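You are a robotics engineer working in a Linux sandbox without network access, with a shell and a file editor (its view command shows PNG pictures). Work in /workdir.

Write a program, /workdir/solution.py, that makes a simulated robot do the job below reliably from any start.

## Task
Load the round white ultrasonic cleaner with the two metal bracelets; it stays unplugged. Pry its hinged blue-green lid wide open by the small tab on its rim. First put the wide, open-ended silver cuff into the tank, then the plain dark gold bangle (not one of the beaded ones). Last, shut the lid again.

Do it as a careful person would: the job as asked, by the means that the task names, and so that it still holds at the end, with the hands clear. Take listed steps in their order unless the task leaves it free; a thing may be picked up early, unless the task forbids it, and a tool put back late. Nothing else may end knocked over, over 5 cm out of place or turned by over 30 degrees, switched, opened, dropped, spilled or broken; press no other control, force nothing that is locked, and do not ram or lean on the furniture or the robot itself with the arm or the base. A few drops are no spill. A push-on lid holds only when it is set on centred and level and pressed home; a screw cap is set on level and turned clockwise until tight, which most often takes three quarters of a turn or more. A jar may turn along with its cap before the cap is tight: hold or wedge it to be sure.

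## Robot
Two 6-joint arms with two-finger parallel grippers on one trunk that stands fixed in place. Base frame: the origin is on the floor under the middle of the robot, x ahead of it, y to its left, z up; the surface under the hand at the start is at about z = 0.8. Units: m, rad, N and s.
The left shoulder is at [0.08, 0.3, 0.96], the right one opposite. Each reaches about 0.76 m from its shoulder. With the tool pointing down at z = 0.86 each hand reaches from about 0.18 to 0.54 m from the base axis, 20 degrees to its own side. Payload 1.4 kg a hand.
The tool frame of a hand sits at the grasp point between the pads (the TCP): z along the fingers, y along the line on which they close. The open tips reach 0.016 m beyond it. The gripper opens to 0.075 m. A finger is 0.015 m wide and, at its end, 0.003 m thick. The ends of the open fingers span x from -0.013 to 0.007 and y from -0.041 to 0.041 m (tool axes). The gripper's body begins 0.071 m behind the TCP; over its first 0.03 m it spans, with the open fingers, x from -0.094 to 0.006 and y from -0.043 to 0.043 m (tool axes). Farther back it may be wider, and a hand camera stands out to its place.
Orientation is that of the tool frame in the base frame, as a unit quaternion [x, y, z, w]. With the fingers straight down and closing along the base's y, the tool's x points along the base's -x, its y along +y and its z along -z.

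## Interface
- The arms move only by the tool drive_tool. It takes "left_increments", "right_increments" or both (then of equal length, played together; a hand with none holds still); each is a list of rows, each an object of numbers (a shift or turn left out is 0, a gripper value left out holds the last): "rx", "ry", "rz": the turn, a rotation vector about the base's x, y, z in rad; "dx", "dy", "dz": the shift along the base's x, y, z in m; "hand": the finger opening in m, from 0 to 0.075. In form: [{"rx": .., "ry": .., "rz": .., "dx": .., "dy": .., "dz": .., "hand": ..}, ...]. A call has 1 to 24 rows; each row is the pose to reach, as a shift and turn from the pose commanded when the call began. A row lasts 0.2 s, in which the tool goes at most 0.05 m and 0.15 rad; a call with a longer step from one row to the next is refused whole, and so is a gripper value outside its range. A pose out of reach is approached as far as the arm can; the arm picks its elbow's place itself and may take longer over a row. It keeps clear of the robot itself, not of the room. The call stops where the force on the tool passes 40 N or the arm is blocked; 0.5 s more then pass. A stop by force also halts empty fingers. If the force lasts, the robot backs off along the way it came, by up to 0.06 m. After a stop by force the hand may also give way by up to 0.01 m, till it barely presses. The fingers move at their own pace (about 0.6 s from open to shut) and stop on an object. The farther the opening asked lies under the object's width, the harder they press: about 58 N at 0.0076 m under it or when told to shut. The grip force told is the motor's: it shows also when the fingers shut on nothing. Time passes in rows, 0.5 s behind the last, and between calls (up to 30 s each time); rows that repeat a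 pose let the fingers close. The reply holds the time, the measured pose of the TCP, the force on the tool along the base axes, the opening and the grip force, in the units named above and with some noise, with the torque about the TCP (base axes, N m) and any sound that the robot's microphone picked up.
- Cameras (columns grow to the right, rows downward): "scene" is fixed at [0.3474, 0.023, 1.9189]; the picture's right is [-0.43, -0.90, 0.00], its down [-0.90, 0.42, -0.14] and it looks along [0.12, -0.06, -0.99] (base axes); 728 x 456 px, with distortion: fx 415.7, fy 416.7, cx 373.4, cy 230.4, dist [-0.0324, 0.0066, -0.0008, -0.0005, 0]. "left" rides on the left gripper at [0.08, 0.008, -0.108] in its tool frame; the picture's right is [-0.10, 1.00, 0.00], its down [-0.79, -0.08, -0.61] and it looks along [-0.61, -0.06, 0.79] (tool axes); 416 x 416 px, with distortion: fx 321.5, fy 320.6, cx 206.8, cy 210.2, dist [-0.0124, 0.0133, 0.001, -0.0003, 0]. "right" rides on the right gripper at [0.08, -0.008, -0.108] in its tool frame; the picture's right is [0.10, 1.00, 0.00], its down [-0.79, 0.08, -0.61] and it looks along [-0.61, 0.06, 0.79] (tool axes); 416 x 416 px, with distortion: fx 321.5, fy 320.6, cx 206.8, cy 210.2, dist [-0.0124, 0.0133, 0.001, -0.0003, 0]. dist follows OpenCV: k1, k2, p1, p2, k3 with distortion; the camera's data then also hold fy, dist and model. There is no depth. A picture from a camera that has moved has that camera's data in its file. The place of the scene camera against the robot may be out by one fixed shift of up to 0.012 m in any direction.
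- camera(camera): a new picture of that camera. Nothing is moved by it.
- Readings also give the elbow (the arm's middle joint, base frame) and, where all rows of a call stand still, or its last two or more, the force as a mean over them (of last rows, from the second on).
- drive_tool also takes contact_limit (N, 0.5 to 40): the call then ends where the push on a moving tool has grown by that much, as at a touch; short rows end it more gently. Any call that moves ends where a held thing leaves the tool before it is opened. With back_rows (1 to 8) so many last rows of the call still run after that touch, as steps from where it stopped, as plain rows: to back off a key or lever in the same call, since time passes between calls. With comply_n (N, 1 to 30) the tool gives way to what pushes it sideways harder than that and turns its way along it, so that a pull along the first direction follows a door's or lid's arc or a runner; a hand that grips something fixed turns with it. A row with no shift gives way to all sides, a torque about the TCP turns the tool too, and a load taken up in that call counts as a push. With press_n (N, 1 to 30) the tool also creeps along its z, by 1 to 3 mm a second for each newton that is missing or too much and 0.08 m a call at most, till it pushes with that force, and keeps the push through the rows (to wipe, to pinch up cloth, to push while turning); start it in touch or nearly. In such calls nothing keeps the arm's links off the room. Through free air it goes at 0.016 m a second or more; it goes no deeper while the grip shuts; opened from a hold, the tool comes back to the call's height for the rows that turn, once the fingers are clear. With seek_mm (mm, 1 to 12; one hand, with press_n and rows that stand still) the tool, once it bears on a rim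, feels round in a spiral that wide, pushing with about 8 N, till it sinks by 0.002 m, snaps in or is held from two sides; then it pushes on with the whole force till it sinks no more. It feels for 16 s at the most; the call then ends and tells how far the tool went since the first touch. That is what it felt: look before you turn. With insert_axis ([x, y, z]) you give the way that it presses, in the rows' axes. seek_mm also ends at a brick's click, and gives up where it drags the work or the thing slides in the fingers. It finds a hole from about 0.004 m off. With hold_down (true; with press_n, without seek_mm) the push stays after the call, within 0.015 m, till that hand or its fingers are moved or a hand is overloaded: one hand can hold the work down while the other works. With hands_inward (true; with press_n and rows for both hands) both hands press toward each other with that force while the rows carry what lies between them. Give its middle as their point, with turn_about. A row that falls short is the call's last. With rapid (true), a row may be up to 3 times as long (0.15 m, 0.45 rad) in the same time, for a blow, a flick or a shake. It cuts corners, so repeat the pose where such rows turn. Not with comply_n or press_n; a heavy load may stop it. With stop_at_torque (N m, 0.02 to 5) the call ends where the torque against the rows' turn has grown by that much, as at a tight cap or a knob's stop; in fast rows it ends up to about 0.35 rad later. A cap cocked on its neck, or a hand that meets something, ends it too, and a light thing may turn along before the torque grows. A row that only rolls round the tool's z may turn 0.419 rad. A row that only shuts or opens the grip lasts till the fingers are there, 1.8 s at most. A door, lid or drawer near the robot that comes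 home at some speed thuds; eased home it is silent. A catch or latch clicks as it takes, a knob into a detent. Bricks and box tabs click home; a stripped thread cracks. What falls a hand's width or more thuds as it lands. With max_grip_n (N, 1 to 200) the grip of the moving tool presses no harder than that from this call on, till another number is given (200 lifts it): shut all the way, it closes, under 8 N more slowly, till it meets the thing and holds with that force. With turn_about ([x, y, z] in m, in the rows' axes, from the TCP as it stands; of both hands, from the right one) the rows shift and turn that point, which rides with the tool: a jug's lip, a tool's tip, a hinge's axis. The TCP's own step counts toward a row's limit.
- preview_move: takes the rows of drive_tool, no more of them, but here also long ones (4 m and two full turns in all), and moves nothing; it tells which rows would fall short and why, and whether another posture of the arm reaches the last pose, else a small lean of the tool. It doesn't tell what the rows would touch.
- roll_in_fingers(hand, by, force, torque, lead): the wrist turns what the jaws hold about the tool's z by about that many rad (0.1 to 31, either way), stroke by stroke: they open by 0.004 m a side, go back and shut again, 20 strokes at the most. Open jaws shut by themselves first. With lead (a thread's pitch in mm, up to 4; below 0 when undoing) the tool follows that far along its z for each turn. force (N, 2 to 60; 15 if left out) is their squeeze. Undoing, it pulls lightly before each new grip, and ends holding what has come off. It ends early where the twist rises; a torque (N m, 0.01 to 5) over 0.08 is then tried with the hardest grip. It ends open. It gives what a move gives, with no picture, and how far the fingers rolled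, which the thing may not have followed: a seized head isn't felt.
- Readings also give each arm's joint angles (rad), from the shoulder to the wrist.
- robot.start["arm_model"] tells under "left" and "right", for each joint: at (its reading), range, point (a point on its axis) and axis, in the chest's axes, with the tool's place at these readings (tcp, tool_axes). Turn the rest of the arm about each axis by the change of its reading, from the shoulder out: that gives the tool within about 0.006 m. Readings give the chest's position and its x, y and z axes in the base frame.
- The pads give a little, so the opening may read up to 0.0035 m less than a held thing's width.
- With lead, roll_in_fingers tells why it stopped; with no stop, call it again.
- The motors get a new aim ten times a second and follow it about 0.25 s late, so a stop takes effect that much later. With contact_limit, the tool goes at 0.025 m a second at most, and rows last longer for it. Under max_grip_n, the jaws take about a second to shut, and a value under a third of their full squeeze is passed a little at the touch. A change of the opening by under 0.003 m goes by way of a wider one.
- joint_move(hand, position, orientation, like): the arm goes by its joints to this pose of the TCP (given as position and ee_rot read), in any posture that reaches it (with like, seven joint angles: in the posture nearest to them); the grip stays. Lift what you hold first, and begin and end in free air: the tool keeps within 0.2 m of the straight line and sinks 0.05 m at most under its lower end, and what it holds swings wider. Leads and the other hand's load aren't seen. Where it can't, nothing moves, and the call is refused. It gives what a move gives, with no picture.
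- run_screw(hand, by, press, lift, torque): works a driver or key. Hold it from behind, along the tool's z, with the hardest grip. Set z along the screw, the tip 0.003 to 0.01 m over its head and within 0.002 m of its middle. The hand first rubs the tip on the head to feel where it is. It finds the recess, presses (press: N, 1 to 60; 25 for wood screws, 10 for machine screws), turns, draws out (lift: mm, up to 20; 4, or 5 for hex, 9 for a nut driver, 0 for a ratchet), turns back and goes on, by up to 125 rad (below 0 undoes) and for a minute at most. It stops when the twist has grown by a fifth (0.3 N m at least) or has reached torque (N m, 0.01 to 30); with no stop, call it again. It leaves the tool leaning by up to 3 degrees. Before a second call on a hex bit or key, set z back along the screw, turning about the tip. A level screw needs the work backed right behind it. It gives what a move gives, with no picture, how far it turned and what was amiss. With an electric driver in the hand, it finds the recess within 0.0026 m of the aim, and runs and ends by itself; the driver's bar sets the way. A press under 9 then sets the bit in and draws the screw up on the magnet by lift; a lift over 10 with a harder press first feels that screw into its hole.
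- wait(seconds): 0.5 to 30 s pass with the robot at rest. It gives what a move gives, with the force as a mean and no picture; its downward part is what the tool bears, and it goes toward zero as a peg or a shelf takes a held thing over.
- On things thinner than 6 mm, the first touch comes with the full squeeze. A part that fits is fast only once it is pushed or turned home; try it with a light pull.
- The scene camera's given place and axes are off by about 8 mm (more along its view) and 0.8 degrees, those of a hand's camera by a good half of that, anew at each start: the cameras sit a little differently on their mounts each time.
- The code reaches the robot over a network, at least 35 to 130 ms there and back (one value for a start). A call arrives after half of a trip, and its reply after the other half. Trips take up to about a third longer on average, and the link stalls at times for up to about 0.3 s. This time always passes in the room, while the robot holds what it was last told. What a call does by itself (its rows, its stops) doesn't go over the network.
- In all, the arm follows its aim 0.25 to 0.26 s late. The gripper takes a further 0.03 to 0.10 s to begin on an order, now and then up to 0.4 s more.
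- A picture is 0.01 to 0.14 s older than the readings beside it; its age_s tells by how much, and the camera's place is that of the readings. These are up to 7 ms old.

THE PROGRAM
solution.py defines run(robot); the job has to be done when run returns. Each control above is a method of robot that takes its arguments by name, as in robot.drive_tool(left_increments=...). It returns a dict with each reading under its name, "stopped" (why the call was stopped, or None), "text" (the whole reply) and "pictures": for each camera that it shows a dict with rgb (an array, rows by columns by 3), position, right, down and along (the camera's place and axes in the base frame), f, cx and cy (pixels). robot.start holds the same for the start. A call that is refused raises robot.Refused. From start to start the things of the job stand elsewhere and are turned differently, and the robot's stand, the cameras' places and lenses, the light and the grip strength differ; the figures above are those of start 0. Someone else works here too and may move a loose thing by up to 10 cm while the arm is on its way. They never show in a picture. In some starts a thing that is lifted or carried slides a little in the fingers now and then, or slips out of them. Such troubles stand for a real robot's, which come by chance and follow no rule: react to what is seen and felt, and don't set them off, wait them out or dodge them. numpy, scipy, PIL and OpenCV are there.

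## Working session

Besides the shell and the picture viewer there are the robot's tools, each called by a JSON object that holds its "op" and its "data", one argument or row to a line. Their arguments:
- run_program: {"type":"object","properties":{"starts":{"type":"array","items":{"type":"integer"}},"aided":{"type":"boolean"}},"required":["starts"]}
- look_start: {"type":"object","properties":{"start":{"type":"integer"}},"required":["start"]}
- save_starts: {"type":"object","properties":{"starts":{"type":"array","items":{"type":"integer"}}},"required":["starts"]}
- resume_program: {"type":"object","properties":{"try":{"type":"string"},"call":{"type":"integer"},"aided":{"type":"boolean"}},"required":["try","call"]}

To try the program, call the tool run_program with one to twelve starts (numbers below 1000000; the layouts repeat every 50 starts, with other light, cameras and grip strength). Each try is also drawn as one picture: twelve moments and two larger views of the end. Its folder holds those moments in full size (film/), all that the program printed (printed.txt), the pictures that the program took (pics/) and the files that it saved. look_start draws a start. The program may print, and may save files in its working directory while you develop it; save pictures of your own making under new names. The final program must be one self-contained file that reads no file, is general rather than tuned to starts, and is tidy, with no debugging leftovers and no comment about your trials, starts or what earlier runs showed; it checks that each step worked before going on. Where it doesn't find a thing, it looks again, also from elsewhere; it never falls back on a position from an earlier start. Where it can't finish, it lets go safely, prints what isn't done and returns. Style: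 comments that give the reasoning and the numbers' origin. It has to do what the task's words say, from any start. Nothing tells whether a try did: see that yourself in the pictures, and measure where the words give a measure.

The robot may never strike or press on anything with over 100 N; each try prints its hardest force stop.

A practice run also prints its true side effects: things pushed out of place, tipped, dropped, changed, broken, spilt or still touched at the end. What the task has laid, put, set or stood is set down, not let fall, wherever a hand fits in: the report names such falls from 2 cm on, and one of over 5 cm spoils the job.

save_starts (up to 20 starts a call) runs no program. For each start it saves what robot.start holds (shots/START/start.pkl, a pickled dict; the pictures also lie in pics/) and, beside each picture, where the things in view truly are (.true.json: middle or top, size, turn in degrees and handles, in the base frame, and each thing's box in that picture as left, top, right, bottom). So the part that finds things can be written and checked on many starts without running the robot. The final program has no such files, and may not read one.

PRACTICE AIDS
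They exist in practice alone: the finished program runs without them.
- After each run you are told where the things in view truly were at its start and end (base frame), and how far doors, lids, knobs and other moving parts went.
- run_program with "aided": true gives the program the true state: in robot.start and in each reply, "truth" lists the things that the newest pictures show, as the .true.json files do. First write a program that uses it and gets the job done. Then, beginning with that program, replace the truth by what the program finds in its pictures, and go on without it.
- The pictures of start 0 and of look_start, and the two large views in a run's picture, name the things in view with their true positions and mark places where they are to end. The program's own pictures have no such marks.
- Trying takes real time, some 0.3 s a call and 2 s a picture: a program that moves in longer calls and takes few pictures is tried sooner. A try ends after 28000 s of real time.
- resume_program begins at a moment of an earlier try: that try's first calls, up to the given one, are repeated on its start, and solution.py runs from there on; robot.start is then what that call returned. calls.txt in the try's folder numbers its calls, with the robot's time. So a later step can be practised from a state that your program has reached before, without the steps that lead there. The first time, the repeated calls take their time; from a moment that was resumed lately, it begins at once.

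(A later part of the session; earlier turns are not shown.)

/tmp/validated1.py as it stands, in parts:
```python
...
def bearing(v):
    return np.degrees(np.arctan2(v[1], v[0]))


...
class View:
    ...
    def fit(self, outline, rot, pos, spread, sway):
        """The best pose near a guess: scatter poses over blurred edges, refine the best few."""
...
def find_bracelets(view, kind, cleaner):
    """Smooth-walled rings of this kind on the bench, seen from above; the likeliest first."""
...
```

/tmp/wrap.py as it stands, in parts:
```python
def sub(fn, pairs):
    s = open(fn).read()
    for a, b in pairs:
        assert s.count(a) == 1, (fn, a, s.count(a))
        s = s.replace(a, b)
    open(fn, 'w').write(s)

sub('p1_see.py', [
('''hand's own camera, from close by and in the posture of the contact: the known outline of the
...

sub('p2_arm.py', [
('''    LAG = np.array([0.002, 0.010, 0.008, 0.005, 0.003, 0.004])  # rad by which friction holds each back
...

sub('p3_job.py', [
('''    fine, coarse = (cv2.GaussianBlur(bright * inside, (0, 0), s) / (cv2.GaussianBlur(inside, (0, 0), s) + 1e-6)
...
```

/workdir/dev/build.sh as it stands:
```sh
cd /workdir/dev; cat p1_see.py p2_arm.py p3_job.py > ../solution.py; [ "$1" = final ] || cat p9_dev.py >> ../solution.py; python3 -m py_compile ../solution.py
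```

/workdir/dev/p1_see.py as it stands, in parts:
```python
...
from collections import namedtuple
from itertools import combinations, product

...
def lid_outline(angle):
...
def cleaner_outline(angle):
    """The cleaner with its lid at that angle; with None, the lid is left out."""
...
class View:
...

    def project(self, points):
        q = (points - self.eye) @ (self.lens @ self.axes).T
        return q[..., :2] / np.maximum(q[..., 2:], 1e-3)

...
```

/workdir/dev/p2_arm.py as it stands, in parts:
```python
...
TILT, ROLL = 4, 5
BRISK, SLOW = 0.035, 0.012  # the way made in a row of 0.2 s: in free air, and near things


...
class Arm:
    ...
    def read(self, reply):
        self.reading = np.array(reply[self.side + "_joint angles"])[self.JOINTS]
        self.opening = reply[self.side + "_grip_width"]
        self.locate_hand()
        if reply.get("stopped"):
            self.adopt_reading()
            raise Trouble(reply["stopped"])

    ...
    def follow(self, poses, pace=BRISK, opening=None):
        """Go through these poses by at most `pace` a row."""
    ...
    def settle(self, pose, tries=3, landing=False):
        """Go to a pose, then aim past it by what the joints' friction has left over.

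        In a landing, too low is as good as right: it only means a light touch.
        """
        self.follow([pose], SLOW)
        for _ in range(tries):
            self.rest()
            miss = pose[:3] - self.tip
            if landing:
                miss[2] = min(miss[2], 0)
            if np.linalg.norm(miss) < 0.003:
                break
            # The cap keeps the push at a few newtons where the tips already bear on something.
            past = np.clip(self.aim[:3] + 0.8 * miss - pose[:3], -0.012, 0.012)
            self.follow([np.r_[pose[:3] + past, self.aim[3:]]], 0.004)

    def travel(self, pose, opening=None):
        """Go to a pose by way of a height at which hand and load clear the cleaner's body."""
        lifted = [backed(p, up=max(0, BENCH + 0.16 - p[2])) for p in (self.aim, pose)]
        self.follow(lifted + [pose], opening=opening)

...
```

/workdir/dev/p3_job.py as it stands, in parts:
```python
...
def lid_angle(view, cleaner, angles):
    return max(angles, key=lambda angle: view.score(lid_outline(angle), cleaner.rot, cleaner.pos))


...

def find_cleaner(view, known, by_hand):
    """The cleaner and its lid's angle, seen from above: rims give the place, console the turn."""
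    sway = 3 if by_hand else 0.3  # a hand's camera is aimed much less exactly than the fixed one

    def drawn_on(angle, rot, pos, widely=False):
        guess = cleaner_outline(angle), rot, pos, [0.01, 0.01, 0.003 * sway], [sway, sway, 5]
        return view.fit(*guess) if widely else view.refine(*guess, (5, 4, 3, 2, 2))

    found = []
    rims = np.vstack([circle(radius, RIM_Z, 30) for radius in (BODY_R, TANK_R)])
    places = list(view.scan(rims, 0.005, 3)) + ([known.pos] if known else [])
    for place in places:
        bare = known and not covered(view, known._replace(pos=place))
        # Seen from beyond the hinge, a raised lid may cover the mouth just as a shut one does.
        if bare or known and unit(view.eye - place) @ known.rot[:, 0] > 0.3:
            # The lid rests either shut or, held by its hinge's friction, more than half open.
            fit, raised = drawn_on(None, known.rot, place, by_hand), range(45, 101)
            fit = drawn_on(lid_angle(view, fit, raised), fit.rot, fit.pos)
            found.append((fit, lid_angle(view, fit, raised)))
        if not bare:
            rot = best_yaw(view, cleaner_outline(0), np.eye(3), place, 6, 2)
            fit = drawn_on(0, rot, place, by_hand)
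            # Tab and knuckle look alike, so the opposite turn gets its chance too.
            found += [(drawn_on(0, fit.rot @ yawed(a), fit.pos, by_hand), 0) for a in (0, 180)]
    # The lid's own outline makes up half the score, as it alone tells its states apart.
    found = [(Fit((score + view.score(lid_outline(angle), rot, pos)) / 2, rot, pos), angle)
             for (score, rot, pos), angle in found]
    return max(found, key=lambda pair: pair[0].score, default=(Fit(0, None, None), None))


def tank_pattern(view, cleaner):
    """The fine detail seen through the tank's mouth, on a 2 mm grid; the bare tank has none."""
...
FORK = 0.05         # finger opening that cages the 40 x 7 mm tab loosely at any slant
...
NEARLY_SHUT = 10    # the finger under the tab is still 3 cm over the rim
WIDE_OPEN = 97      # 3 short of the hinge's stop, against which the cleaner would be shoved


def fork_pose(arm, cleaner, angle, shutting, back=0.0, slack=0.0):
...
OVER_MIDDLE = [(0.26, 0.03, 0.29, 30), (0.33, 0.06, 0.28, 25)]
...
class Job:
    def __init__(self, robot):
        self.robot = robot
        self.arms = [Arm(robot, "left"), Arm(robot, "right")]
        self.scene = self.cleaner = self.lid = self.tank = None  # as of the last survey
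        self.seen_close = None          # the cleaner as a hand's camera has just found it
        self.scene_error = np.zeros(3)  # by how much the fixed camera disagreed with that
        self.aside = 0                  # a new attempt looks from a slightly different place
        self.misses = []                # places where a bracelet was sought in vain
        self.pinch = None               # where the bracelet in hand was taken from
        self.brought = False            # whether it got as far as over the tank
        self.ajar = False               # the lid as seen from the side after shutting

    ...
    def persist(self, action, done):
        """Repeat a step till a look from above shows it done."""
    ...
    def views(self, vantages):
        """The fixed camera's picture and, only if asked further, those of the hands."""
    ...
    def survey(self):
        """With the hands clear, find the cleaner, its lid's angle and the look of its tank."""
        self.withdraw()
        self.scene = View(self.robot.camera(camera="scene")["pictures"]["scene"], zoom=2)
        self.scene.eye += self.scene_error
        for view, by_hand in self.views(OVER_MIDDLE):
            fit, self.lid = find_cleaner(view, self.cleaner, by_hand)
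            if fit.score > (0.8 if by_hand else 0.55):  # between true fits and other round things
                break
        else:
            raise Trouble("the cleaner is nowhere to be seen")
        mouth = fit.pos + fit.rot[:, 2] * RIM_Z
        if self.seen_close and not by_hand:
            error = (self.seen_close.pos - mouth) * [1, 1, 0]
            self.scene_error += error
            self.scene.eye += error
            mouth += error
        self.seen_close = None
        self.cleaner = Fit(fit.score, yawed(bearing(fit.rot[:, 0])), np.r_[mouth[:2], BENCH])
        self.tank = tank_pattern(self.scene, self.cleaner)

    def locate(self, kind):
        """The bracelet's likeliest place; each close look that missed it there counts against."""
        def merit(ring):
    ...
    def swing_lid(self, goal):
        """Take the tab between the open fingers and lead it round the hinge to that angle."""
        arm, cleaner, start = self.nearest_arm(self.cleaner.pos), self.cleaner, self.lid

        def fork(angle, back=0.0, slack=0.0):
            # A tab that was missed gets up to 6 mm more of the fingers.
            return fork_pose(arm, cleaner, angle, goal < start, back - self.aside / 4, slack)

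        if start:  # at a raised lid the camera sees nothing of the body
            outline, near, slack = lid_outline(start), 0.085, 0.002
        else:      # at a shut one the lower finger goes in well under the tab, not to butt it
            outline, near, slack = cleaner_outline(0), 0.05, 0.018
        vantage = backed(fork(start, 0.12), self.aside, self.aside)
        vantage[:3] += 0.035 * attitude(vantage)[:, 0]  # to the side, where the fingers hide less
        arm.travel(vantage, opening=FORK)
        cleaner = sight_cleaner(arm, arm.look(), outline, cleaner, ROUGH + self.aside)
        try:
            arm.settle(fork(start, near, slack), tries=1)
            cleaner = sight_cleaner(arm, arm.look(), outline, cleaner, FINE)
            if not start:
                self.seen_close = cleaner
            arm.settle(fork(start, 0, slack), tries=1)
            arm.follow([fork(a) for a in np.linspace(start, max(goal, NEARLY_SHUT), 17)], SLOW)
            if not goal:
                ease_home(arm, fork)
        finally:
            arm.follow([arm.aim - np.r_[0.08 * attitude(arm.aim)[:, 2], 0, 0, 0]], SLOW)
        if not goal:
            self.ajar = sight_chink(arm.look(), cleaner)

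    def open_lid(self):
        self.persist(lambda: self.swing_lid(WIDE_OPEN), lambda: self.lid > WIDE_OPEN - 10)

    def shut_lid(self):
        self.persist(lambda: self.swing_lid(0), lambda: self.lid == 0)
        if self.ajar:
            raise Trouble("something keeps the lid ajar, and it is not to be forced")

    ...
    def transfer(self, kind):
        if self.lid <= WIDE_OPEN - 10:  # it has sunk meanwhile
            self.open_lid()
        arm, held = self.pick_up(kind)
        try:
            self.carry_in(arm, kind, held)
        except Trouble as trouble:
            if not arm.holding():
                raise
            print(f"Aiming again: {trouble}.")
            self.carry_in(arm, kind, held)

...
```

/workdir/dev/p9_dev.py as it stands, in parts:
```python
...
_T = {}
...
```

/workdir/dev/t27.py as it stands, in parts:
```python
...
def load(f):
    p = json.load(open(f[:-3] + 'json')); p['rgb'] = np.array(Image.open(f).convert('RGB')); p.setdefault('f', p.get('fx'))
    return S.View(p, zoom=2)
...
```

```bash
cd /workdir/dev; cat > /tmp/e.py <<'EOF'
exec(open('/tmp/wrap.py').read().split("sub('p1")[0])
sub('p1_see.py', [
('from itertools', 'from copy import copy\nfrom itertools'),
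('''    def project(self, points):
''', '''    def against(self, backdrop):
        """This view with those edges faded to a third that the same camera has seen before."""
        view = copy(self)
        view.edges, view.blurred = self.edges - 0.7 * backdrop.edges, {}
        return view

    def project(self, points):
'''),
])
sub('p2_arm.py', [
('''        In a landing, too low is as good as right: it only means a light touch.
        """
        self.follow([pose], SLOW)
''', '''        In a landing, too low is as good as right: it only means a light touch.
        """
        self.follow([pose], GENTLE if landing else SLOW)
'''),
('self.aim[3:]]], 0.004)', 'self.aim[3:]]], GENTLE)'),
('''BRISK, SLOW = 0.035, 0.012  # the way made in a row of 0.2 s: in free air, and near things
''', '''# The way made in a row of 0.2 s: in free air, near things, and up to a touch.
BRISK, SLOW, GENTLE = 0.035, 0.012, 0.004
'''),
])
sub('p3_job.py', [
('''def find_cleaner(view, known, by_hand):
''', '''def find_cleaner(view, known, by_hand, backdrop):
'''),
('''than the fixed one

''', '''than the fixed one
    # Seen edge-on, the raised lid is a mere line, which any straight edge behind it could mimic.
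    fresh = view.against(backdrop) if backdrop and not by_hand else view

'''),
('drawn_on(lid_angle(view, fit, raised)', 'drawn_on(lid_angle(fresh, fit, raised)'),
('(fit, lid_angle(view, fit, raised))', '(fit, lid_angle(fresh, fit, raised))'),
('find_cleaner(view, self.cleaner, by_hand)', 'find_cleaner(view, self.cleaner, by_hand, self.backdrop)'),
('''        self.seen_close = None          # the''', '''        self.backdrop = None            # the fixed camera's view with the lid shut
        self.seen_close = None          # the'''),
('''        self.tank = tank_pattern(self.scene, self.cleaner)
''', '''        self.tank = tank_pattern(self.scene, self.cleaner)
        if self.lid == 0:
            self.backdrop = self.scene
'''),
('''        if start:  # at a raised lid the camera sees nothing of the body
            outline, near, slack = lid_outline(start), 0.085, 0.002
        else:      # at a shut one the lower finger goes in well under the tab, not to butt it
            outline, near, slack = cleaner_outline(0), 0.05, 0.018
''', '''        if start:  # the camera sees nothing of the body, and the slanting tab needs a wider gape
            outline, near, slack, gape = lid_outline(start), 0.085, 0.002, FORK + 0.02
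        else:      # the lower finger goes in well under the tab, not to butt it
            outline, near, slack, gape = cleaner_outline(0), 0.05, 0.018, FORK
'''),
('arm.travel(vantage, opening=FORK)', 'arm.travel(vantage, opening=gape)'),
('''            arm.follow([fork(a) for a in np.linspace(start, max(goal, NEARLY_SHUT), 17)], SLOW)
''', '''            arc = np.linspace(start, max(goal, NEARLY_SHUT), 17)
            arm.follow([fork(angle) for angle in arc], SLOW, FORK)
'''),
])
EOF
python3 /tmp/e.py; sed -i 's/,False)/,False,None)/' t27.py
cat > hook_half.py <<'EOF'


def _run(robot):
    job = Job(robot); job.survey()
    for g in (70, 84):
        job.swing_lid(g); job.survey(); print('true', _T['cleaner lid']['now'], end=' hands')
        for view, by_hand in job.views(OVER_MIDDLE):
            if by_hand:
                f, a = find_cleaner(view, job.cleaner, True, None); print(f' {a}/{f.score:.2f}', end='')
        print(end=' '); job.open_lid(); print('true', _T['cleaner lid']['now'], end=' '); job.shut_lid(); print()
EOF
sh build.sh; cat hook_half.py >> ../solution.py; awk 'length>100' p?_[saj]*.py
```

```text
(no output)
```

{"op": "run_program", "data": {
  "starts": [49,40,403,82],
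  "aided": true
}}

```text
start 49: the program crashed; ended at 8 s after 3 calls; force stops 0; side effects: none; picture: runs/042_start49/film.png
truly, at the start (base frame, m): cleaner lid middle [0.509, -0.05, 0.916], turned to -0.0 degrees (shut 0.0, open 100.0); silver cuff middle [0.441, -0.354, 0.812], turned -168.0 degrees; gold bangle middle [0.417, 0.23, 0.806], turned -179.0 degrees; plain brass bar middle [0.595, 0.33, 0.803], turned -90.0 degrees; cleaner start key middle [0.409, -0.05, 0.854], slid to -0.0 (shut 0.0, open 0.002); ultrasonic cleaner middle [0.493, -0.05, 0.855], turned -90.0 degrees; flower brooch middle [0.622, 0.145, 0.81], turned -90.0 degrees; head pin middle [0.689, -0.35, 0.814], turned 100.0 degrees; sponge middle [0.64, 0.47, 0.816]; flower glass bead middle [0.694, -0.346, 0.808], turned 18.0 degrees; repair tray middle [0.65, 0.15, 0.807], turned -90.0 degrees; foil glass bead middle [0.697, -0.332, 0.809], turned -98.0 degrees; heart bead middle [0.706, -0.319, 0.806], turned -82.0 degrees; flat oval glass bead middle [0.705, -0.375, 0.807], turned -38.0 degrees; bronze coin bead middle [0.714, -0.335, 0.806], turned -115.0 degrees; small heart bead middle [0.717, -0.349, 0.809], turned -20.0 degrees
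truly, at the end (base frame, m): cleaner lid middle [0.509, -0.05, 0.916], turned to -0.0 degrees (shut 0.0, open 100.0); silver cuff middle [0.441, -0.354, 0.812], turned -168.0 degrees; gold bangle middle [0.417, 0.23, 0.806], turned -179.0 degrees
truly, parts that move: cleaner lid turns from 0 (shut) to 100 (open) degrees: -0 at the start, -0 to -0 on the way, -0 at the end; cleaner start key slides from 0 (shut) to 2 (open) mm: -0 at the start, -0 to -0 on the way, -0 at the end
L0 Traceback (most recent call last):
  File "<frozen runpy>", line 203, in _run_module_as_main
  File "<frozen runpy>", line 88, in _run_code
  File "solution.py", line 1193, in run
    try: _run(_Robot(robot))
         ~~~~^^^^^^^^^^^^^^^
  File "solution.py", line 1201, in _run
    job.swing_lid(g); job.survey(); print('true', _T['cleaner lid']['now'], end=' hands')
    ~~~~~~~~~~~~~^^^
  File "solution.py", line 1027, in swing_lid
    arm.travel(vantage, opening=gape)
    ~~~~~~~~~~^^^^^^^^^^^^^^^^^^^^^^^
  File "solution.py", line 606, in travel
    self.follow(lifted + [pose], opening=opening)
    ~~~~~~~~~~~^^^^^^^^^^^^^^^^^^^^^^^^^^^^^^^^^^
  File "solution.py", line 1152, in g
    r = f(self, *a, **k); fmt(self, r, *a, **k); return r
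  File "solution.py", line 566, in follow
    commands = self.commands_through(poses, pace)
  File "solution.py", line 548, in commands_through
    steps += map(self.within_reach, np.linspace(a, b, n + 1)[1:])
  File "solution.py", line 540, in within_reach
    raise Trouble(f"the {self.side} hand cannot reach {pose[:3].round(2)}")
<run_path>.Trouble: the right hand cannot reach [ 0.35 -0.18  0.96]

start 40: the program ran to its end; ended at 332 s after 133 calls; force stops 0; side effects: none; picture: runs/042_start40/film.png
truly, at the start (base frame, m): cleaner lid middle [0.509, -0.05, 0.916], turned to -0.0 degrees (shut 0.0, open 100.0); silver cuff middle [0.49, -0.2, 0.812], turned 92.0 degrees; gold bangle middle [0.509, 0.112, 0.806], turned 13.0 degrees; plain brass bar middle [0.595, 0.33, 0.803], turned -90.0 degrees; cleaner start key middle [0.409, -0.05, 0.854], slid to -0.0 (shut 0.0, open 0.002); ultrasonic cleaner middle [0.493, -0.05, 0.855], turned -90.0 degrees; flower brooch middle [0.622, 0.145, 0.81], turned -90.0 degrees; sponge middle [0.64, 0.47, 0.816]; repair tray middle [0.65, 0.15, 0.807], turned -90.0 degrees; flower glass bead middle [0.694, -0.346, 0.808], turned 18.0 degrees; foil glass bead middle [0.697, -0.332, 0.809], turned -98.0 degrees; heart bead middle [0.706, -0.319, 0.806], turned -82.0 degrees; flat oval glass bead middle [0.705, -0.375, 0.807], turned -38.0 degrees; bronze coin bead middle [0.714, -0.335, 0.806], turned -115.0 degrees; small heart bead middle [0.717, -0.349, 0.809], turned -20.0 degrees; faceted crystal bead middle [0.721, -0.379, 0.809], turned -100.0 degrees
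truly, at the end (base frame, m): cleaner lid middle [0.509, -0.05, 0.916], turned to -0.0 degrees (shut 0.0, open 100.0); silver cuff middle [0.49, -0.2, 0.812], turned 92.0 degrees; cleaner tank top [0.51, -0.05, 0.855], turned -90.0 degrees; gold bangle middle [0.509, 0.112, 0.806], turned 13.0 degrees
truly, parts that move: cleaner lid turns from 0 (shut) to 100 (open) degrees: -0 at the start, -0 to 97.3 on the way, -0 at the end; cleaner start key slides from 0 (shut) to 2 (open) mm: -0 at the start, -0 to -0 on the way, -0 at the end
L0 L68 true 68.6 hands 69/1.11 69/0.93 68/1.13 68/1.13 L97 true 97.3 L0 
L83 true 83.4 hands 85/1.15 83/1.04 82/1.16 83/1.20 L97 true 97.0 L0

start 403: the program ran to its end; ended at 345 s after 137 calls; force stops 0; side effects: none; picture: runs/042_start403/film.png
truly, at the start (base frame, m): cleaner lid middle [0.609, -0.05, 0.916], turned to -0.0 degrees (shut 0.0, open 100.0); silver cuff middle [0.616, -0.274, 0.812], turned -128.0 degrees; gold bangle middle [0.52, 0.165, 0.806], turned -30.0 degrees; cleaner start key middle [0.509, -0.05, 0.854], slid to -0.0 (shut 0.0, open 0.002); plain brass bar middle [0.695, 0.33, 0.803], turned -90.0 degrees; ultrasonic cleaner middle [0.593, -0.05, 0.855], turned -90.0 degrees; flower brooch middle [0.722, 0.145, 0.81], turned -90.0 degrees; sponge middle [0.74, 0.47, 0.816]; repair tray middle [0.75, 0.15, 0.807], turned -90.0 degrees; flower glass bead middle [0.794, -0.346, 0.808], turned 18.0 degrees; flat oval glass bead middle [0.805, -0.375, 0.807], turned -38.0 degrees; bronze coin bead middle [0.814, -0.335, 0.806], turned -115.0 degrees; faceted crystal bead middle [0.821, -0.379, 0.809], turned -100.0 degrees
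truly, at the end (base frame, m): cleaner lid middle [0.609, -0.05, 0.916], turned to -0.0 degrees (shut 0.0, open 100.0); silver cuff middle [0.616, -0.274, 0.812], turned -128.0 degrees; gold bangle middle [0.52, 0.165, 0.806], turned -30.0 degrees
truly, parts that move: cleaner lid turns from 0 (shut) to 100 (open) degrees: -0 at the start, -0 to 100.6 on the way, -0 at the end; cleaner start key slides from 0 (shut) to 2 (open) mm: -0 at the start, -0 to -0 on the way, -0 at the end
L0 L67 true 67.8 hands 67/1.13 68/1.12 68/1.14 68/1.18 L99 true 100.1 L0 
L81 true 81.9 hands 81/1.14 81/1.15 82/1.16 83/1.18 L99 true 100.6 L0

start 82: the program ran to its end; ended at 335 s after 131 calls; force stops 0; side effects: none; picture: runs/042_start82/film.png
truly, at the start (base frame, m): cleaner lid middle [0.559, -0.05, 0.916], turned to -0.0 degrees (shut 0.0, open 100.0); silver cuff middle [0.439, -0.316, 0.812], turned -85.0 degrees; gold bangle middle [0.488, 0.091, 0.806], turned 153.0 degrees; cleaner start key middle [0.459, -0.05, 0.854], slid to -0.0 (shut 0.0, open 0.002); plain brass bar middle [0.645, 0.33, 0.803], turned -90.0 degrees; ultrasonic cleaner middle [0.543, -0.05, 0.855], turned -90.0 degrees; flower brooch middle [0.672, 0.145, 0.81], turned -90.0 degrees; sponge middle [0.69, 0.47, 0.816]; repair tray middle [0.7, 0.15, 0.807], turned -90.0 degrees; flower glass bead middle [0.744, -0.346, 0.808], turned 18.0 degrees; foil glass bead middle [0.747, -0.332, 0.809], turned -98.0 degrees; heart bead middle [0.756, -0.319, 0.806], turned -82.0 degrees; flat oval glass bead middle [0.755, -0.375, 0.807], turned -38.0 degrees; bronze coin bead middle [0.764, -0.335, 0.806], turned -115.0 degrees; faceted crystal bead middle [0.771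, -0.379, 0.809], turned -100.0 degrees; water jug middle [0.82, 0.33, 0.872], turned 0.0 degrees
truly, at the end (base frame, m): cleaner lid middle [0.559, -0.05, 0.916], turned to -0.0 degrees (shut 0.0, open 100.0); silver cuff middle [0.439, -0.316, 0.812], turned -85.0 degrees; gold bangle middle [0.488, 0.091, 0.806], turned 153.0 degrees
truly, parts that move: cleaner lid turns from 0 (shut) to 100 (open) degrees: -0 at the start, -0 to 101.6 on the way, -0 at the end; cleaner start key slides from 0 (shut) to 2 (open) mm: -0 at the start, -0 to -0 on the way, -0 at the end
L0 L66 true 68.6 hands 68/1.06 69/1.09 68/1.12 69/1.18 L100 true 101.6 L0 
L82 true 82.8 hands 82/1.08 82/1.06 82/1.15 83/1.20 L99 true 98.9 L0
```

```bash
cd /workdir/dev; cat > /tmp/e.py <<'EOF'
exec(open('/tmp/wrap.py').read().split("sub('p1")[0])
sub('p3_job.py', [
('''against which the cleaner would be shoved
''', '''against which the cleaner would be shoved
OPEN_ENOUGH = 88    # upright, which leaves the hand room over the tank
'''),
('''            if fit.score > (0.8 if by_hand else 0.55):  # between true fits and other round things
                break
''', '''            found = fit.score > (0.8 if by_hand else 0.55)  # other round things score less
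            # A lid that seems half open gets a closer look before it is pushed any further.
            if found and (by_hand or not 0 < self.lid < OPEN_ENOUGH):
                break
'''),
('''        self.persist(lambda: self.swing_lid(WIDE_OPEN), lambda: self.lid > WIDE_OPEN - 10)
''', '''        # Aimed at from up there, a half-open lid ends some 4 degrees further than a shut one.
        self.persist(lambda: self.swing_lid(WIDE_OPEN - 4 if self.lid else WIDE_OPEN),
                     lambda: self.lid >= OPEN_ENOUGH)
'''),
('if self.lid <= WIDE_OPEN - 10:', 'if self.lid < OPEN_ENOUGH:'),
])
EOF
python3 /tmp/e.py; sh build.sh; awk 'length>100' p?_[saj]*.py
```

```text
(no output)
```

{"op": "run_program", "data": {
  "starts": [49,149,199,249,132,84],
  "aided": true
}}

```text
start 49: the program ran to its end; ended at 177 s after 86 calls; force stops 0; side effects: none; picture: runs/043_start49/film.png
truly, at the start (base frame, m): cleaner lid middle [0.509, -0.05, 0.916], turned to -0.0 degrees (shut 0.0, open 100.0); silver cuff middle [0.441, -0.354, 0.812], turned -168.0 degrees; gold bangle middle [0.417, 0.23, 0.806], turned -179.0 degrees; plain brass bar middle [0.595, 0.33, 0.803], turned -90.0 degrees; cleaner start key middle [0.409, -0.05, 0.854], slid to -0.0 (shut 0.0, open 0.002); ultrasonic cleaner middle [0.493, -0.05, 0.855], turned -90.0 degrees; flower brooch middle [0.622, 0.145, 0.81], turned -90.0 degrees; head pin middle [0.689, -0.35, 0.814], turned 100.0 degrees; sponge middle [0.64, 0.47, 0.816]; flower glass bead middle [0.694, -0.346, 0.808], turned 18.0 degrees; repair tray middle [0.65, 0.15, 0.807], turned -90.0 degrees; foil glass bead middle [0.697, -0.332, 0.809], turned -98.0 degrees; heart bead middle [0.706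, -0.319, 0.806], turned -82.0 degrees; flat oval glass bead middle [0.705, -0.375, 0.807], turned -38.0 degrees; bronze coin bead middle [0.714, -0.335, 0.806], turned -115.0 degrees; small heart bead middle [0.717, -0.349, 0.809], turned -20.0 degrees
truly, at the end (base frame, m): cleaner lid middle [0.509, -0.05, 0.916], turned to -0.0 degrees (shut 0.0, open 100.0); silver cuff middle [0.528, -0.055, 0.867], turned -136.0 degrees; cleaner tank top [0.51, -0.05, 0.855], turned -90.0 degrees; gold bangle middle [0.515, -0.058, 0.878], turned 153.0 degrees
truly, parts that move: cleaner lid turns from 0 (shut) to 100 (open) degrees: -0 at the start, -0 to 95.3 on the way, -0 at the end; cleaner start key slides from 0 (shut) to 2 (open) mm: -0 at the start, -0 to -0 on the way, -0 at the end
L0 Looking again: the right hand cannot reach [ 0.35 -0.18  0.96].
L0 L93 L93 t0.090 L93 t0.318 !! 79 ['heard: thud']
L0 Both bracelets are in the tank and the lid is shut.

start 149: the program ran to its end; ended at 175 s after 87 calls; force stops 0; side effects: none; picture: runs/043_start149/film.png
truly, at the start (base frame, m): cleaner lid middle [0.509, -0.05, 0.916], turned to -0.0 degrees (shut 0.0, open 100.0); silver cuff middle [0.441, -0.354, 0.812], turned -168.0 degrees; gold bangle middle [0.417, 0.23, 0.806], turned -179.0 degrees; plain brass bar middle [0.595, 0.33, 0.803], turned -90.0 degrees; cleaner start key middle [0.409, -0.05, 0.854], slid to -0.0 (shut 0.0, open 0.002); ultrasonic cleaner middle [0.493, -0.05, 0.855], turned -90.0 degrees; flower brooch middle [0.622, 0.145, 0.81], turned -90.0 degrees; head pin middle [0.689, -0.35, 0.814], turned 100.0 degrees; sponge middle [0.64, 0.47, 0.816]; flower glass bead middle [0.694, -0.346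, 0.808], turned 18.0 degrees; foil glass bead middle [0.697, -0.332, 0.809], turned -98.0 degrees; repair tray middle [0.65, 0.15, 0.807], turned -90.0 degrees; heart bead middle [0.706, -0.319, 0.806], turned -82.0 degrees; flat oval glass bead middle [0.705, -0.375, 0.807], turned -38.0 degrees; bronze coin bead middle [0.714, -0.335, 0.806], turned -115.0 degrees; small heart bead middle [0.717, -0.349, 0.809], turned -20.0 degrees
truly, at the end (base frame, m): cleaner lid middle [0.509, -0.05, 0.916], turned to -0.0 degrees (shut 0.0, open 100.0); silver cuff middle [0.527, -0.054, 0.867], turned -134.0 degrees; cleaner tank top [0.51, -0.05, 0.855], turned -90.0 degrees; gold bangle middle [0.513, -0.058, 0.878], turned 156.0 degrees
truly, parts that move: cleaner lid turns from 0 (shut) to 100 (open) degrees: -0 at the start, -0 to 94.9 on the way, -0 at the end; cleaner start key slides from 0 (shut) to 2 (open) mm: -0 at the start, -0 to -0 on the way, -0 at the end
L0 L96 L96 t0.113 L96 t0.389 L0 Both bracelets are in the tank and the lid is shut.

start 199: the program ran to its end; ended at 173 s after 87 calls; force stops 0; side effects: none; picture: runs/043_start199/film.png
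truly, at the start (base frame, m): cleaner lid middle [0.509, -0.05, 0.916], turned to -0.0 degrees (shut 0.0, open 100.0); silver cuff middle [0.441, -0.354, 0.812], turned -168.0 degrees; gold bangle middle [0.417, 0.23, 0.806], turned -179.0 degrees; plain brass bar middle [0.595, 0.33, 0.803], turned -90.0 degrees; cleaner start key middle [0.409, -0.05, 0.854], slid to -0.0 (shut 0.0, open 0.002); ultrasonic cleaner middle [0.493, -0.05, 0.855], turned -90.0 degrees; flower brooch middle [0.622, 0.145, 0.81], turned -90.0 degrees; sponge middle [0.64, 0.47, 0.816]; flower glass bead middle [0.694, -0.346, 0.808], turned 18.0 degrees; repair tray middle [0.65, 0.15, 0.807], turned -90.0 degrees; flat oval glass bead middle [0.705, -0.375, 0.807], turned -38.0 degrees; bronze coin bead middle [0.714, -0.335, 0.806], turned -115.0 degrees; faceted crystal bead middle [0.721, -0.379, 0.809], turned -100.0 degrees; water jug middle [0.77, 0.33, 0.872], turned 0.0 degrees; oval clasp middle [0.766, -0.317, 0.813], turned -85.0 degrees; bead board middle [0.77, -0.35, 0.808], turned -90.0 degrees
truly, at the end (base frame, m): cleaner lid middle [0.509, -0.05, 0.916], turned to -0.0 degrees (shut 0.0, open 100.0); silver cuff middle [0.527, -0.055, 0.867], turned -137.0 degrees; cleaner tank top [0.51, -0.05, 0.855], turned -90.0 degrees; gold bangle middle [0.516, -0.057, 0.878], turned 147.0 degrees
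truly, parts that move: cleaner lid turns from 0 (shut) to 100 (open) degrees: -0 at the start, -0 to 95.2 on the way, -0 at the end; cleaner start key slides from 0 (shut) to 2 (open) mm: -0 at the start, -0 to -0 on the way, -0 at the end
L0 L94 L94 t0.078 L94 t0.136 L0 Both bracelets are in the tank and the lid is shut.

start 249: the program ran to its end; ended at 172 s after 87 calls; force stops 0; side effects: none; picture: runs/043_start249/film.png
truly, at the start (base frame, m): cleaner lid middle [0.509, -0.05, 0.916], turned to -0.0 degrees (shut 0.0, open 100.0); silver cuff middle [0.441, -0.354, 0.812], turned -168.0 degrees; gold bangle middle [0.417, 0.23, 0.806], turned -179.0 degrees; plain brass bar middle [0.595, 0.33, 0.803], turned -90.0 degrees; cleaner start key middle [0.409, -0.05, 0.854], slid to -0.0 (shut 0.0, open 0.002); ultrasonic cleaner middle [0.493, -0.05, 0.855], turned -90.0 degrees; flower brooch middle [0.622, 0.145, 0.81], turned -90.0 degrees; sponge middle [0.64, 0.47, 0.816]; flower glass bead middle [0.694, -0.346, 0.808], turned 18.0 degrees; repair tray middle [0.65, 0.15, 0.807], turned -90.0 degrees; foil glass bead middle [0.697, -0.332, 0.809], turned -98.0 degrees; flat oval glass bead middle [0.705, -0.375, 0.807], turned -38.0 degrees; bronze coin bead middle [0.714, -0.335, 0.806], turned -115.0 degrees; faceted crystal bead middle [0.721, -0.379, 0.809], turned -100.0 degrees; water jug middle [0.77, 0.33, 0.872], turned 0.0 degrees; oval clasp middle [0.766, -0.317, 0.813], turned -85.0 degrees
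truly, at the end (base frame, m): cleaner lid middle [0.509, -0.05, 0.916], turned to -0.0 degrees (shut 0.0, open 100.0); silver cuff middle [0.528, -0.052, 0.867], turned -137.0 degrees; cleaner tank top [0.51, -0.05, 0.855], turned -90.0 degrees; gold bangle middle [0.512, -0.061, 0.879], turned 145.0 degrees
truly, parts that move: cleaner lid turns from 0 (shut) to 100 (open) degrees: -0 at the start, -0 to 95.1 on the way, -0 at the end; cleaner start key slides from 0 (shut) to 2 (open) mm: -0 at the start, -0 to -0 on the way, -0 at the end
L0 L96 L96 t0.122 L96 t0.186 L0 Both bracelets are in the tank and the lid is shut.

start 132: the program ran to its end; ended at 176 s after 85 calls; force stops 0; side effects: none; picture: runs/043_start132/film.png
truly, at the start (base frame, m): cleaner lid middle [0.559, -0.05, 0.916], turned to -0.0 degrees (shut 0.0, open 100.0); silver cuff middle [0.439, -0.316, 0.812], turned -85.0 degrees; gold bangle middle [0.488, 0.091, 0.806], turned 153.0 degrees; cleaner start key middle [0.459, -0.05, 0.854], slid to -0.0 (shut 0.0, open 0.002); plain brass bar middle [0.645, 0.33, 0.803], turned -90.0 degrees; ultrasonic cleaner middle [0.543, -0.05, 0.855], turned -90.0 degrees; flower brooch middle [0.672, 0.145, 0.81], turned -90.0 degrees; sponge middle [0.69, 0.47, 0.816]; repair tray middle [0.7, 0.15, 0.807], turned -90.0 degrees; flower glass bead middle [0.744, -0.346, 0.808], turned 18.0 degrees; foil glass bead middle [0.747, -0.332, 0.809], turned -98.0 degrees; heart bead middle [0.756, -0.319, 0.806], turned -82.0 degrees; bronze coin bead middle [0.764, -0.335, 0.806], turned -115.0 degrees; water jug middle [0.82, 0.33, 0.872], turned 0.0 degrees; ultrasonic cleaner cord middle [0.721, -0.033, 0.818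]; bead board middle [0.82, -0.35, 0.808], turned -90.0 degrees
truly, at the end (base frame, m): cleaner lid middle [0.559, -0.05, 0.916], turned to -0.0 degrees (shut 0.0, open 100.0); silver cuff middle [0.576, -0.057, 0.867], turned -68.0 degrees; gold bangle middle [0.562, -0.06, 0.876], turned 137.0 degrees
truly, parts that move: cleaner lid turns from 0 (shut) to 100 (open) degrees: -0 at the start, -0 to 95.9 on the way, -0 at the end; cleaner start key slides from 0 (shut) to 2 (open) mm: -0 at the start, -0 to -0 on the way, -0 at the end
L0 L97 L97 t0.200 L97 t0.458 L0 Both bracelets are in the tank and the lid is shut.

start 84: the program ran to its end; ended at 171 s after 85 calls; force stops 0; side effects: none; picture: runs/043_start84/film.png
truly, at the start (base frame, m): cleaner lid middle [0.509, -0.05, 0.916], turned to -0.0 degrees (shut 0.0, open 100.0); silver cuff middle [0.355, -0.276, 0.812], turned -61.0 degrees; gold bangle middle [0.448, 0.208, 0.806], turned 89.0 degrees; plain brass bar middle [0.595, 0.33, 0.803], turned -90.0 degrees; cleaner start key middle [0.409, -0.05, 0.854], slid to -0.0 (shut 0.0, open 0.002); ultrasonic cleaner middle [0.493, -0.05, 0.855], turned -90.0 degrees; flower brooch middle [0.622, 0.145, 0.81], turned -90.0 degrees; sponge middle [0.64, 0.47, 0.816]; repair tray middle [0.65, 0.15, 0.807], turned -90.0 degrees; flower glass bead middle [0.694, -0.346, 0.808], turned 18.0 degrees; foil glass bead middle [0.697, -0.332, 0.809], turned -98.0 degrees; flat oval glass bead middle [0.705, -0.375, 0.807], turned -38.0 degrees; bronze coin bead middle [0.714, -0.335, 0.806], turned -115.0 degrees; faceted crystal bead middle [0.721, -0.379, 0.809], turned -100.0 degrees; water jug middle [0.77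, 0.33, 0.872], turned 0.0 degrees; oval clasp middle [0.766, -0.317, 0.813], turned -85.0 degrees
truly, at the end (base frame, m): cleaner lid middle [0.509, -0.05, 0.916], turned to -0.0 degrees (shut 0.0, open 100.0); silver cuff middle [0.524, -0.051, 0.867], turned -42.0 degrees; cleaner tank top [0.51, -0.05, 0.855], turned -90.0 degrees; gold bangle middle [0.518, -0.06, 0.873], turned 87.0 degrees
truly, parts that move: cleaner lid turns from 0 (shut) to 100 (open) degrees: -0 at the start, -0 to 94.7 on the way, -0 at the end; cleaner start key slides from 0 (shut) to 2 (open) mm: -0 at the start, -0 to -0 on the way, -0 at the end
L0 L94 L94 t0.109 L94 t0.206 L0 Both bracelets are in the tank and the lid is shut.
```

{"op": "save_starts", "data": {
  "starts": [182,232,282,332,382,432,482,532,582,632,682,732,299,349,399,449,499,549,599,649]
}}

```text
shots/182: start.pkl, pics/000_scene.true.json, pics/000_right.true.json, pics/000_left.true.json
shots/232: start.pkl, pics/000_scene.true.json, pics/000_right.true.json, pics/000_left.true.json
shots/282: start.pkl, pics/000_scene.true.json, pics/000_right.true.json, pics/000_left.true.json
shots/332: start.pkl, pics/000_scene.true.json, pics/000_right.true.json, pics/000_left.true.json
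shots/382: start.pkl, pics/000_scene.true.json, pics/000_right.true.json, pics/000_left.true.json
shots/432: start.pkl, pics/000_scene.true.json, pics/000_right.true.json, pics/000_left.true.json
shots/482: start.pkl, pics/000_scene.true.json, pics/000_right.true.json, pics/000_left.true.json
shots/532: start.pkl, pics/000_scene.true.json, pics/000_right.true.json, pics/000_left.true.json
shots/582: start.pkl, pics/000_scene.true.json, pics/000_right.true.json, pics/000_left.true.json
shots/632: start.pkl, pics/000_scene.true.json, pics/000_right.true.json, pics/000_left.true.json
shots/682: start.pkl, pics/000_scene.true.json, pics/000_right.true.json, pics/000_left.true.json
shots/732: start.pkl, pics/000_scene.true.json, pics/000_right.true.json, pics/000_left.true.json
shots/299: start.pkl, pics/000_scene.true.json, pics/000_right.true.json, pics/000_left.true.json
shots/349: start.pkl, pics/000_scene.true.json, pics/000_right.true.json, pics/000_left.true.json
shots/399: start.pkl, pics/000_scene.true.json, pics/000_right.true.json, pics/000_left.true.json
shots/449: start.pkl, pics/000_scene.true.json, pics/000_right.true.json, pics/000_left.true.json
shots/499: start.pkl, pics/000_scene.true.json, pics/000_right.true.json, pics/000_left.true.json
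shots/549: start.pkl, pics/000_scene.true.json, pics/000_right.true.json, pics/000_left.true.json
shots/599: start.pkl, pics/000_scene.true.json, pics/000_right.true.json, pics/000_left.true.json
shots/649: start.pkl, pics/000_scene.true.json, pics/000_right.true.json, pics/000_left.true.json
```

```bash
cd /workdir/dev; sh build.sh final; cat > t30.py <<'EOF'
from t27 import *
for d in sorted(glob.glob('/workdir/shots/*'),key=lambda d:int(d.split('/')[-1])%50):
    n=int(d.split('/')[-1])
    if n%50 not in (32,49): continue
    v=load(d+'/pics/000_scene.png'); T={t['name']:t for c in('scene','left','right') for t in json.load(open(d+f'/pics/000_{c}.true.json'))['things']}
    f,a=S.find_cleaner(v,None,False,None); e=(np.array(T['cleaner lid']['pivot'])-S.HINGE-f.pos)*[1,1,0]
    v.eye+=e; f=f._replace(pos=f.pos+e); o=[]
    for k in (S.CUFF,S.BANGLE):
        r=S.find_bracelets(v,k,f)
        if r and k.name in T: o.append(f'{r[0].score:.2f}/{1000*np.linalg.norm((r[0].pos-T[k.name]["centre"])[:2]):.0f}')
    print(n,round(f.score,2),(e[:2]*1000).round(),round(S.bearing(f.rot[:,0])),*o)
EOF
python3 t30.py; sh build.sh
```

```text
732 0.87 [-14.  -6.] 0 0.31/181 0.94/2
282 0.92 [11. -3.] 0 0.30/36 0.87/2
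182 0.91 [-17.  -5.] 0 0.42/45 0.91/2
682 0.9 [  6. -30.] 1 0.40/35 0.96/3
482 0.97 [ 1. -7.] 0 0.41/38 0.88/1
632 0.91 [-4. 22.] 0 0.40/727 0.83/1
532 0.89 [-1. -7.] 1 0.32/715 0.88/2
382 0.93 [10. -9.] 0 0.45/39 0.88/3
332 0.88 [-6. 25.] 0 0.34/183 0.94/0
232 0.73 [3. 4.] 0 0.75/20 0.91/3
432 0.79 [-18. -10.] 0 0.52/5 0.94/3
582 0.79 [16. 10.] 0 0.29/189 0.91/2
549 0.84 [7. 5.] 1 0.25/576 1.01/3
399 0.75 [14. -6.] 1 0.64/9 0.89/7
649 0.58 [-11.  -8.] 179 0.85/6 1.15/0
299 0.86 [-12.   0.] 0 0.38/895 0.69/3
599 0.73 [-15. -12.] -1 0.40/885 0.76/5
449 0.85 [-11.  20.] 1 0.36/904 0.96/4
349 0.78 [-18.   2.] 1 0.81/2 1.09/3
499 0.69 [16.  1.] 1 0.62/19 1.09/9
```

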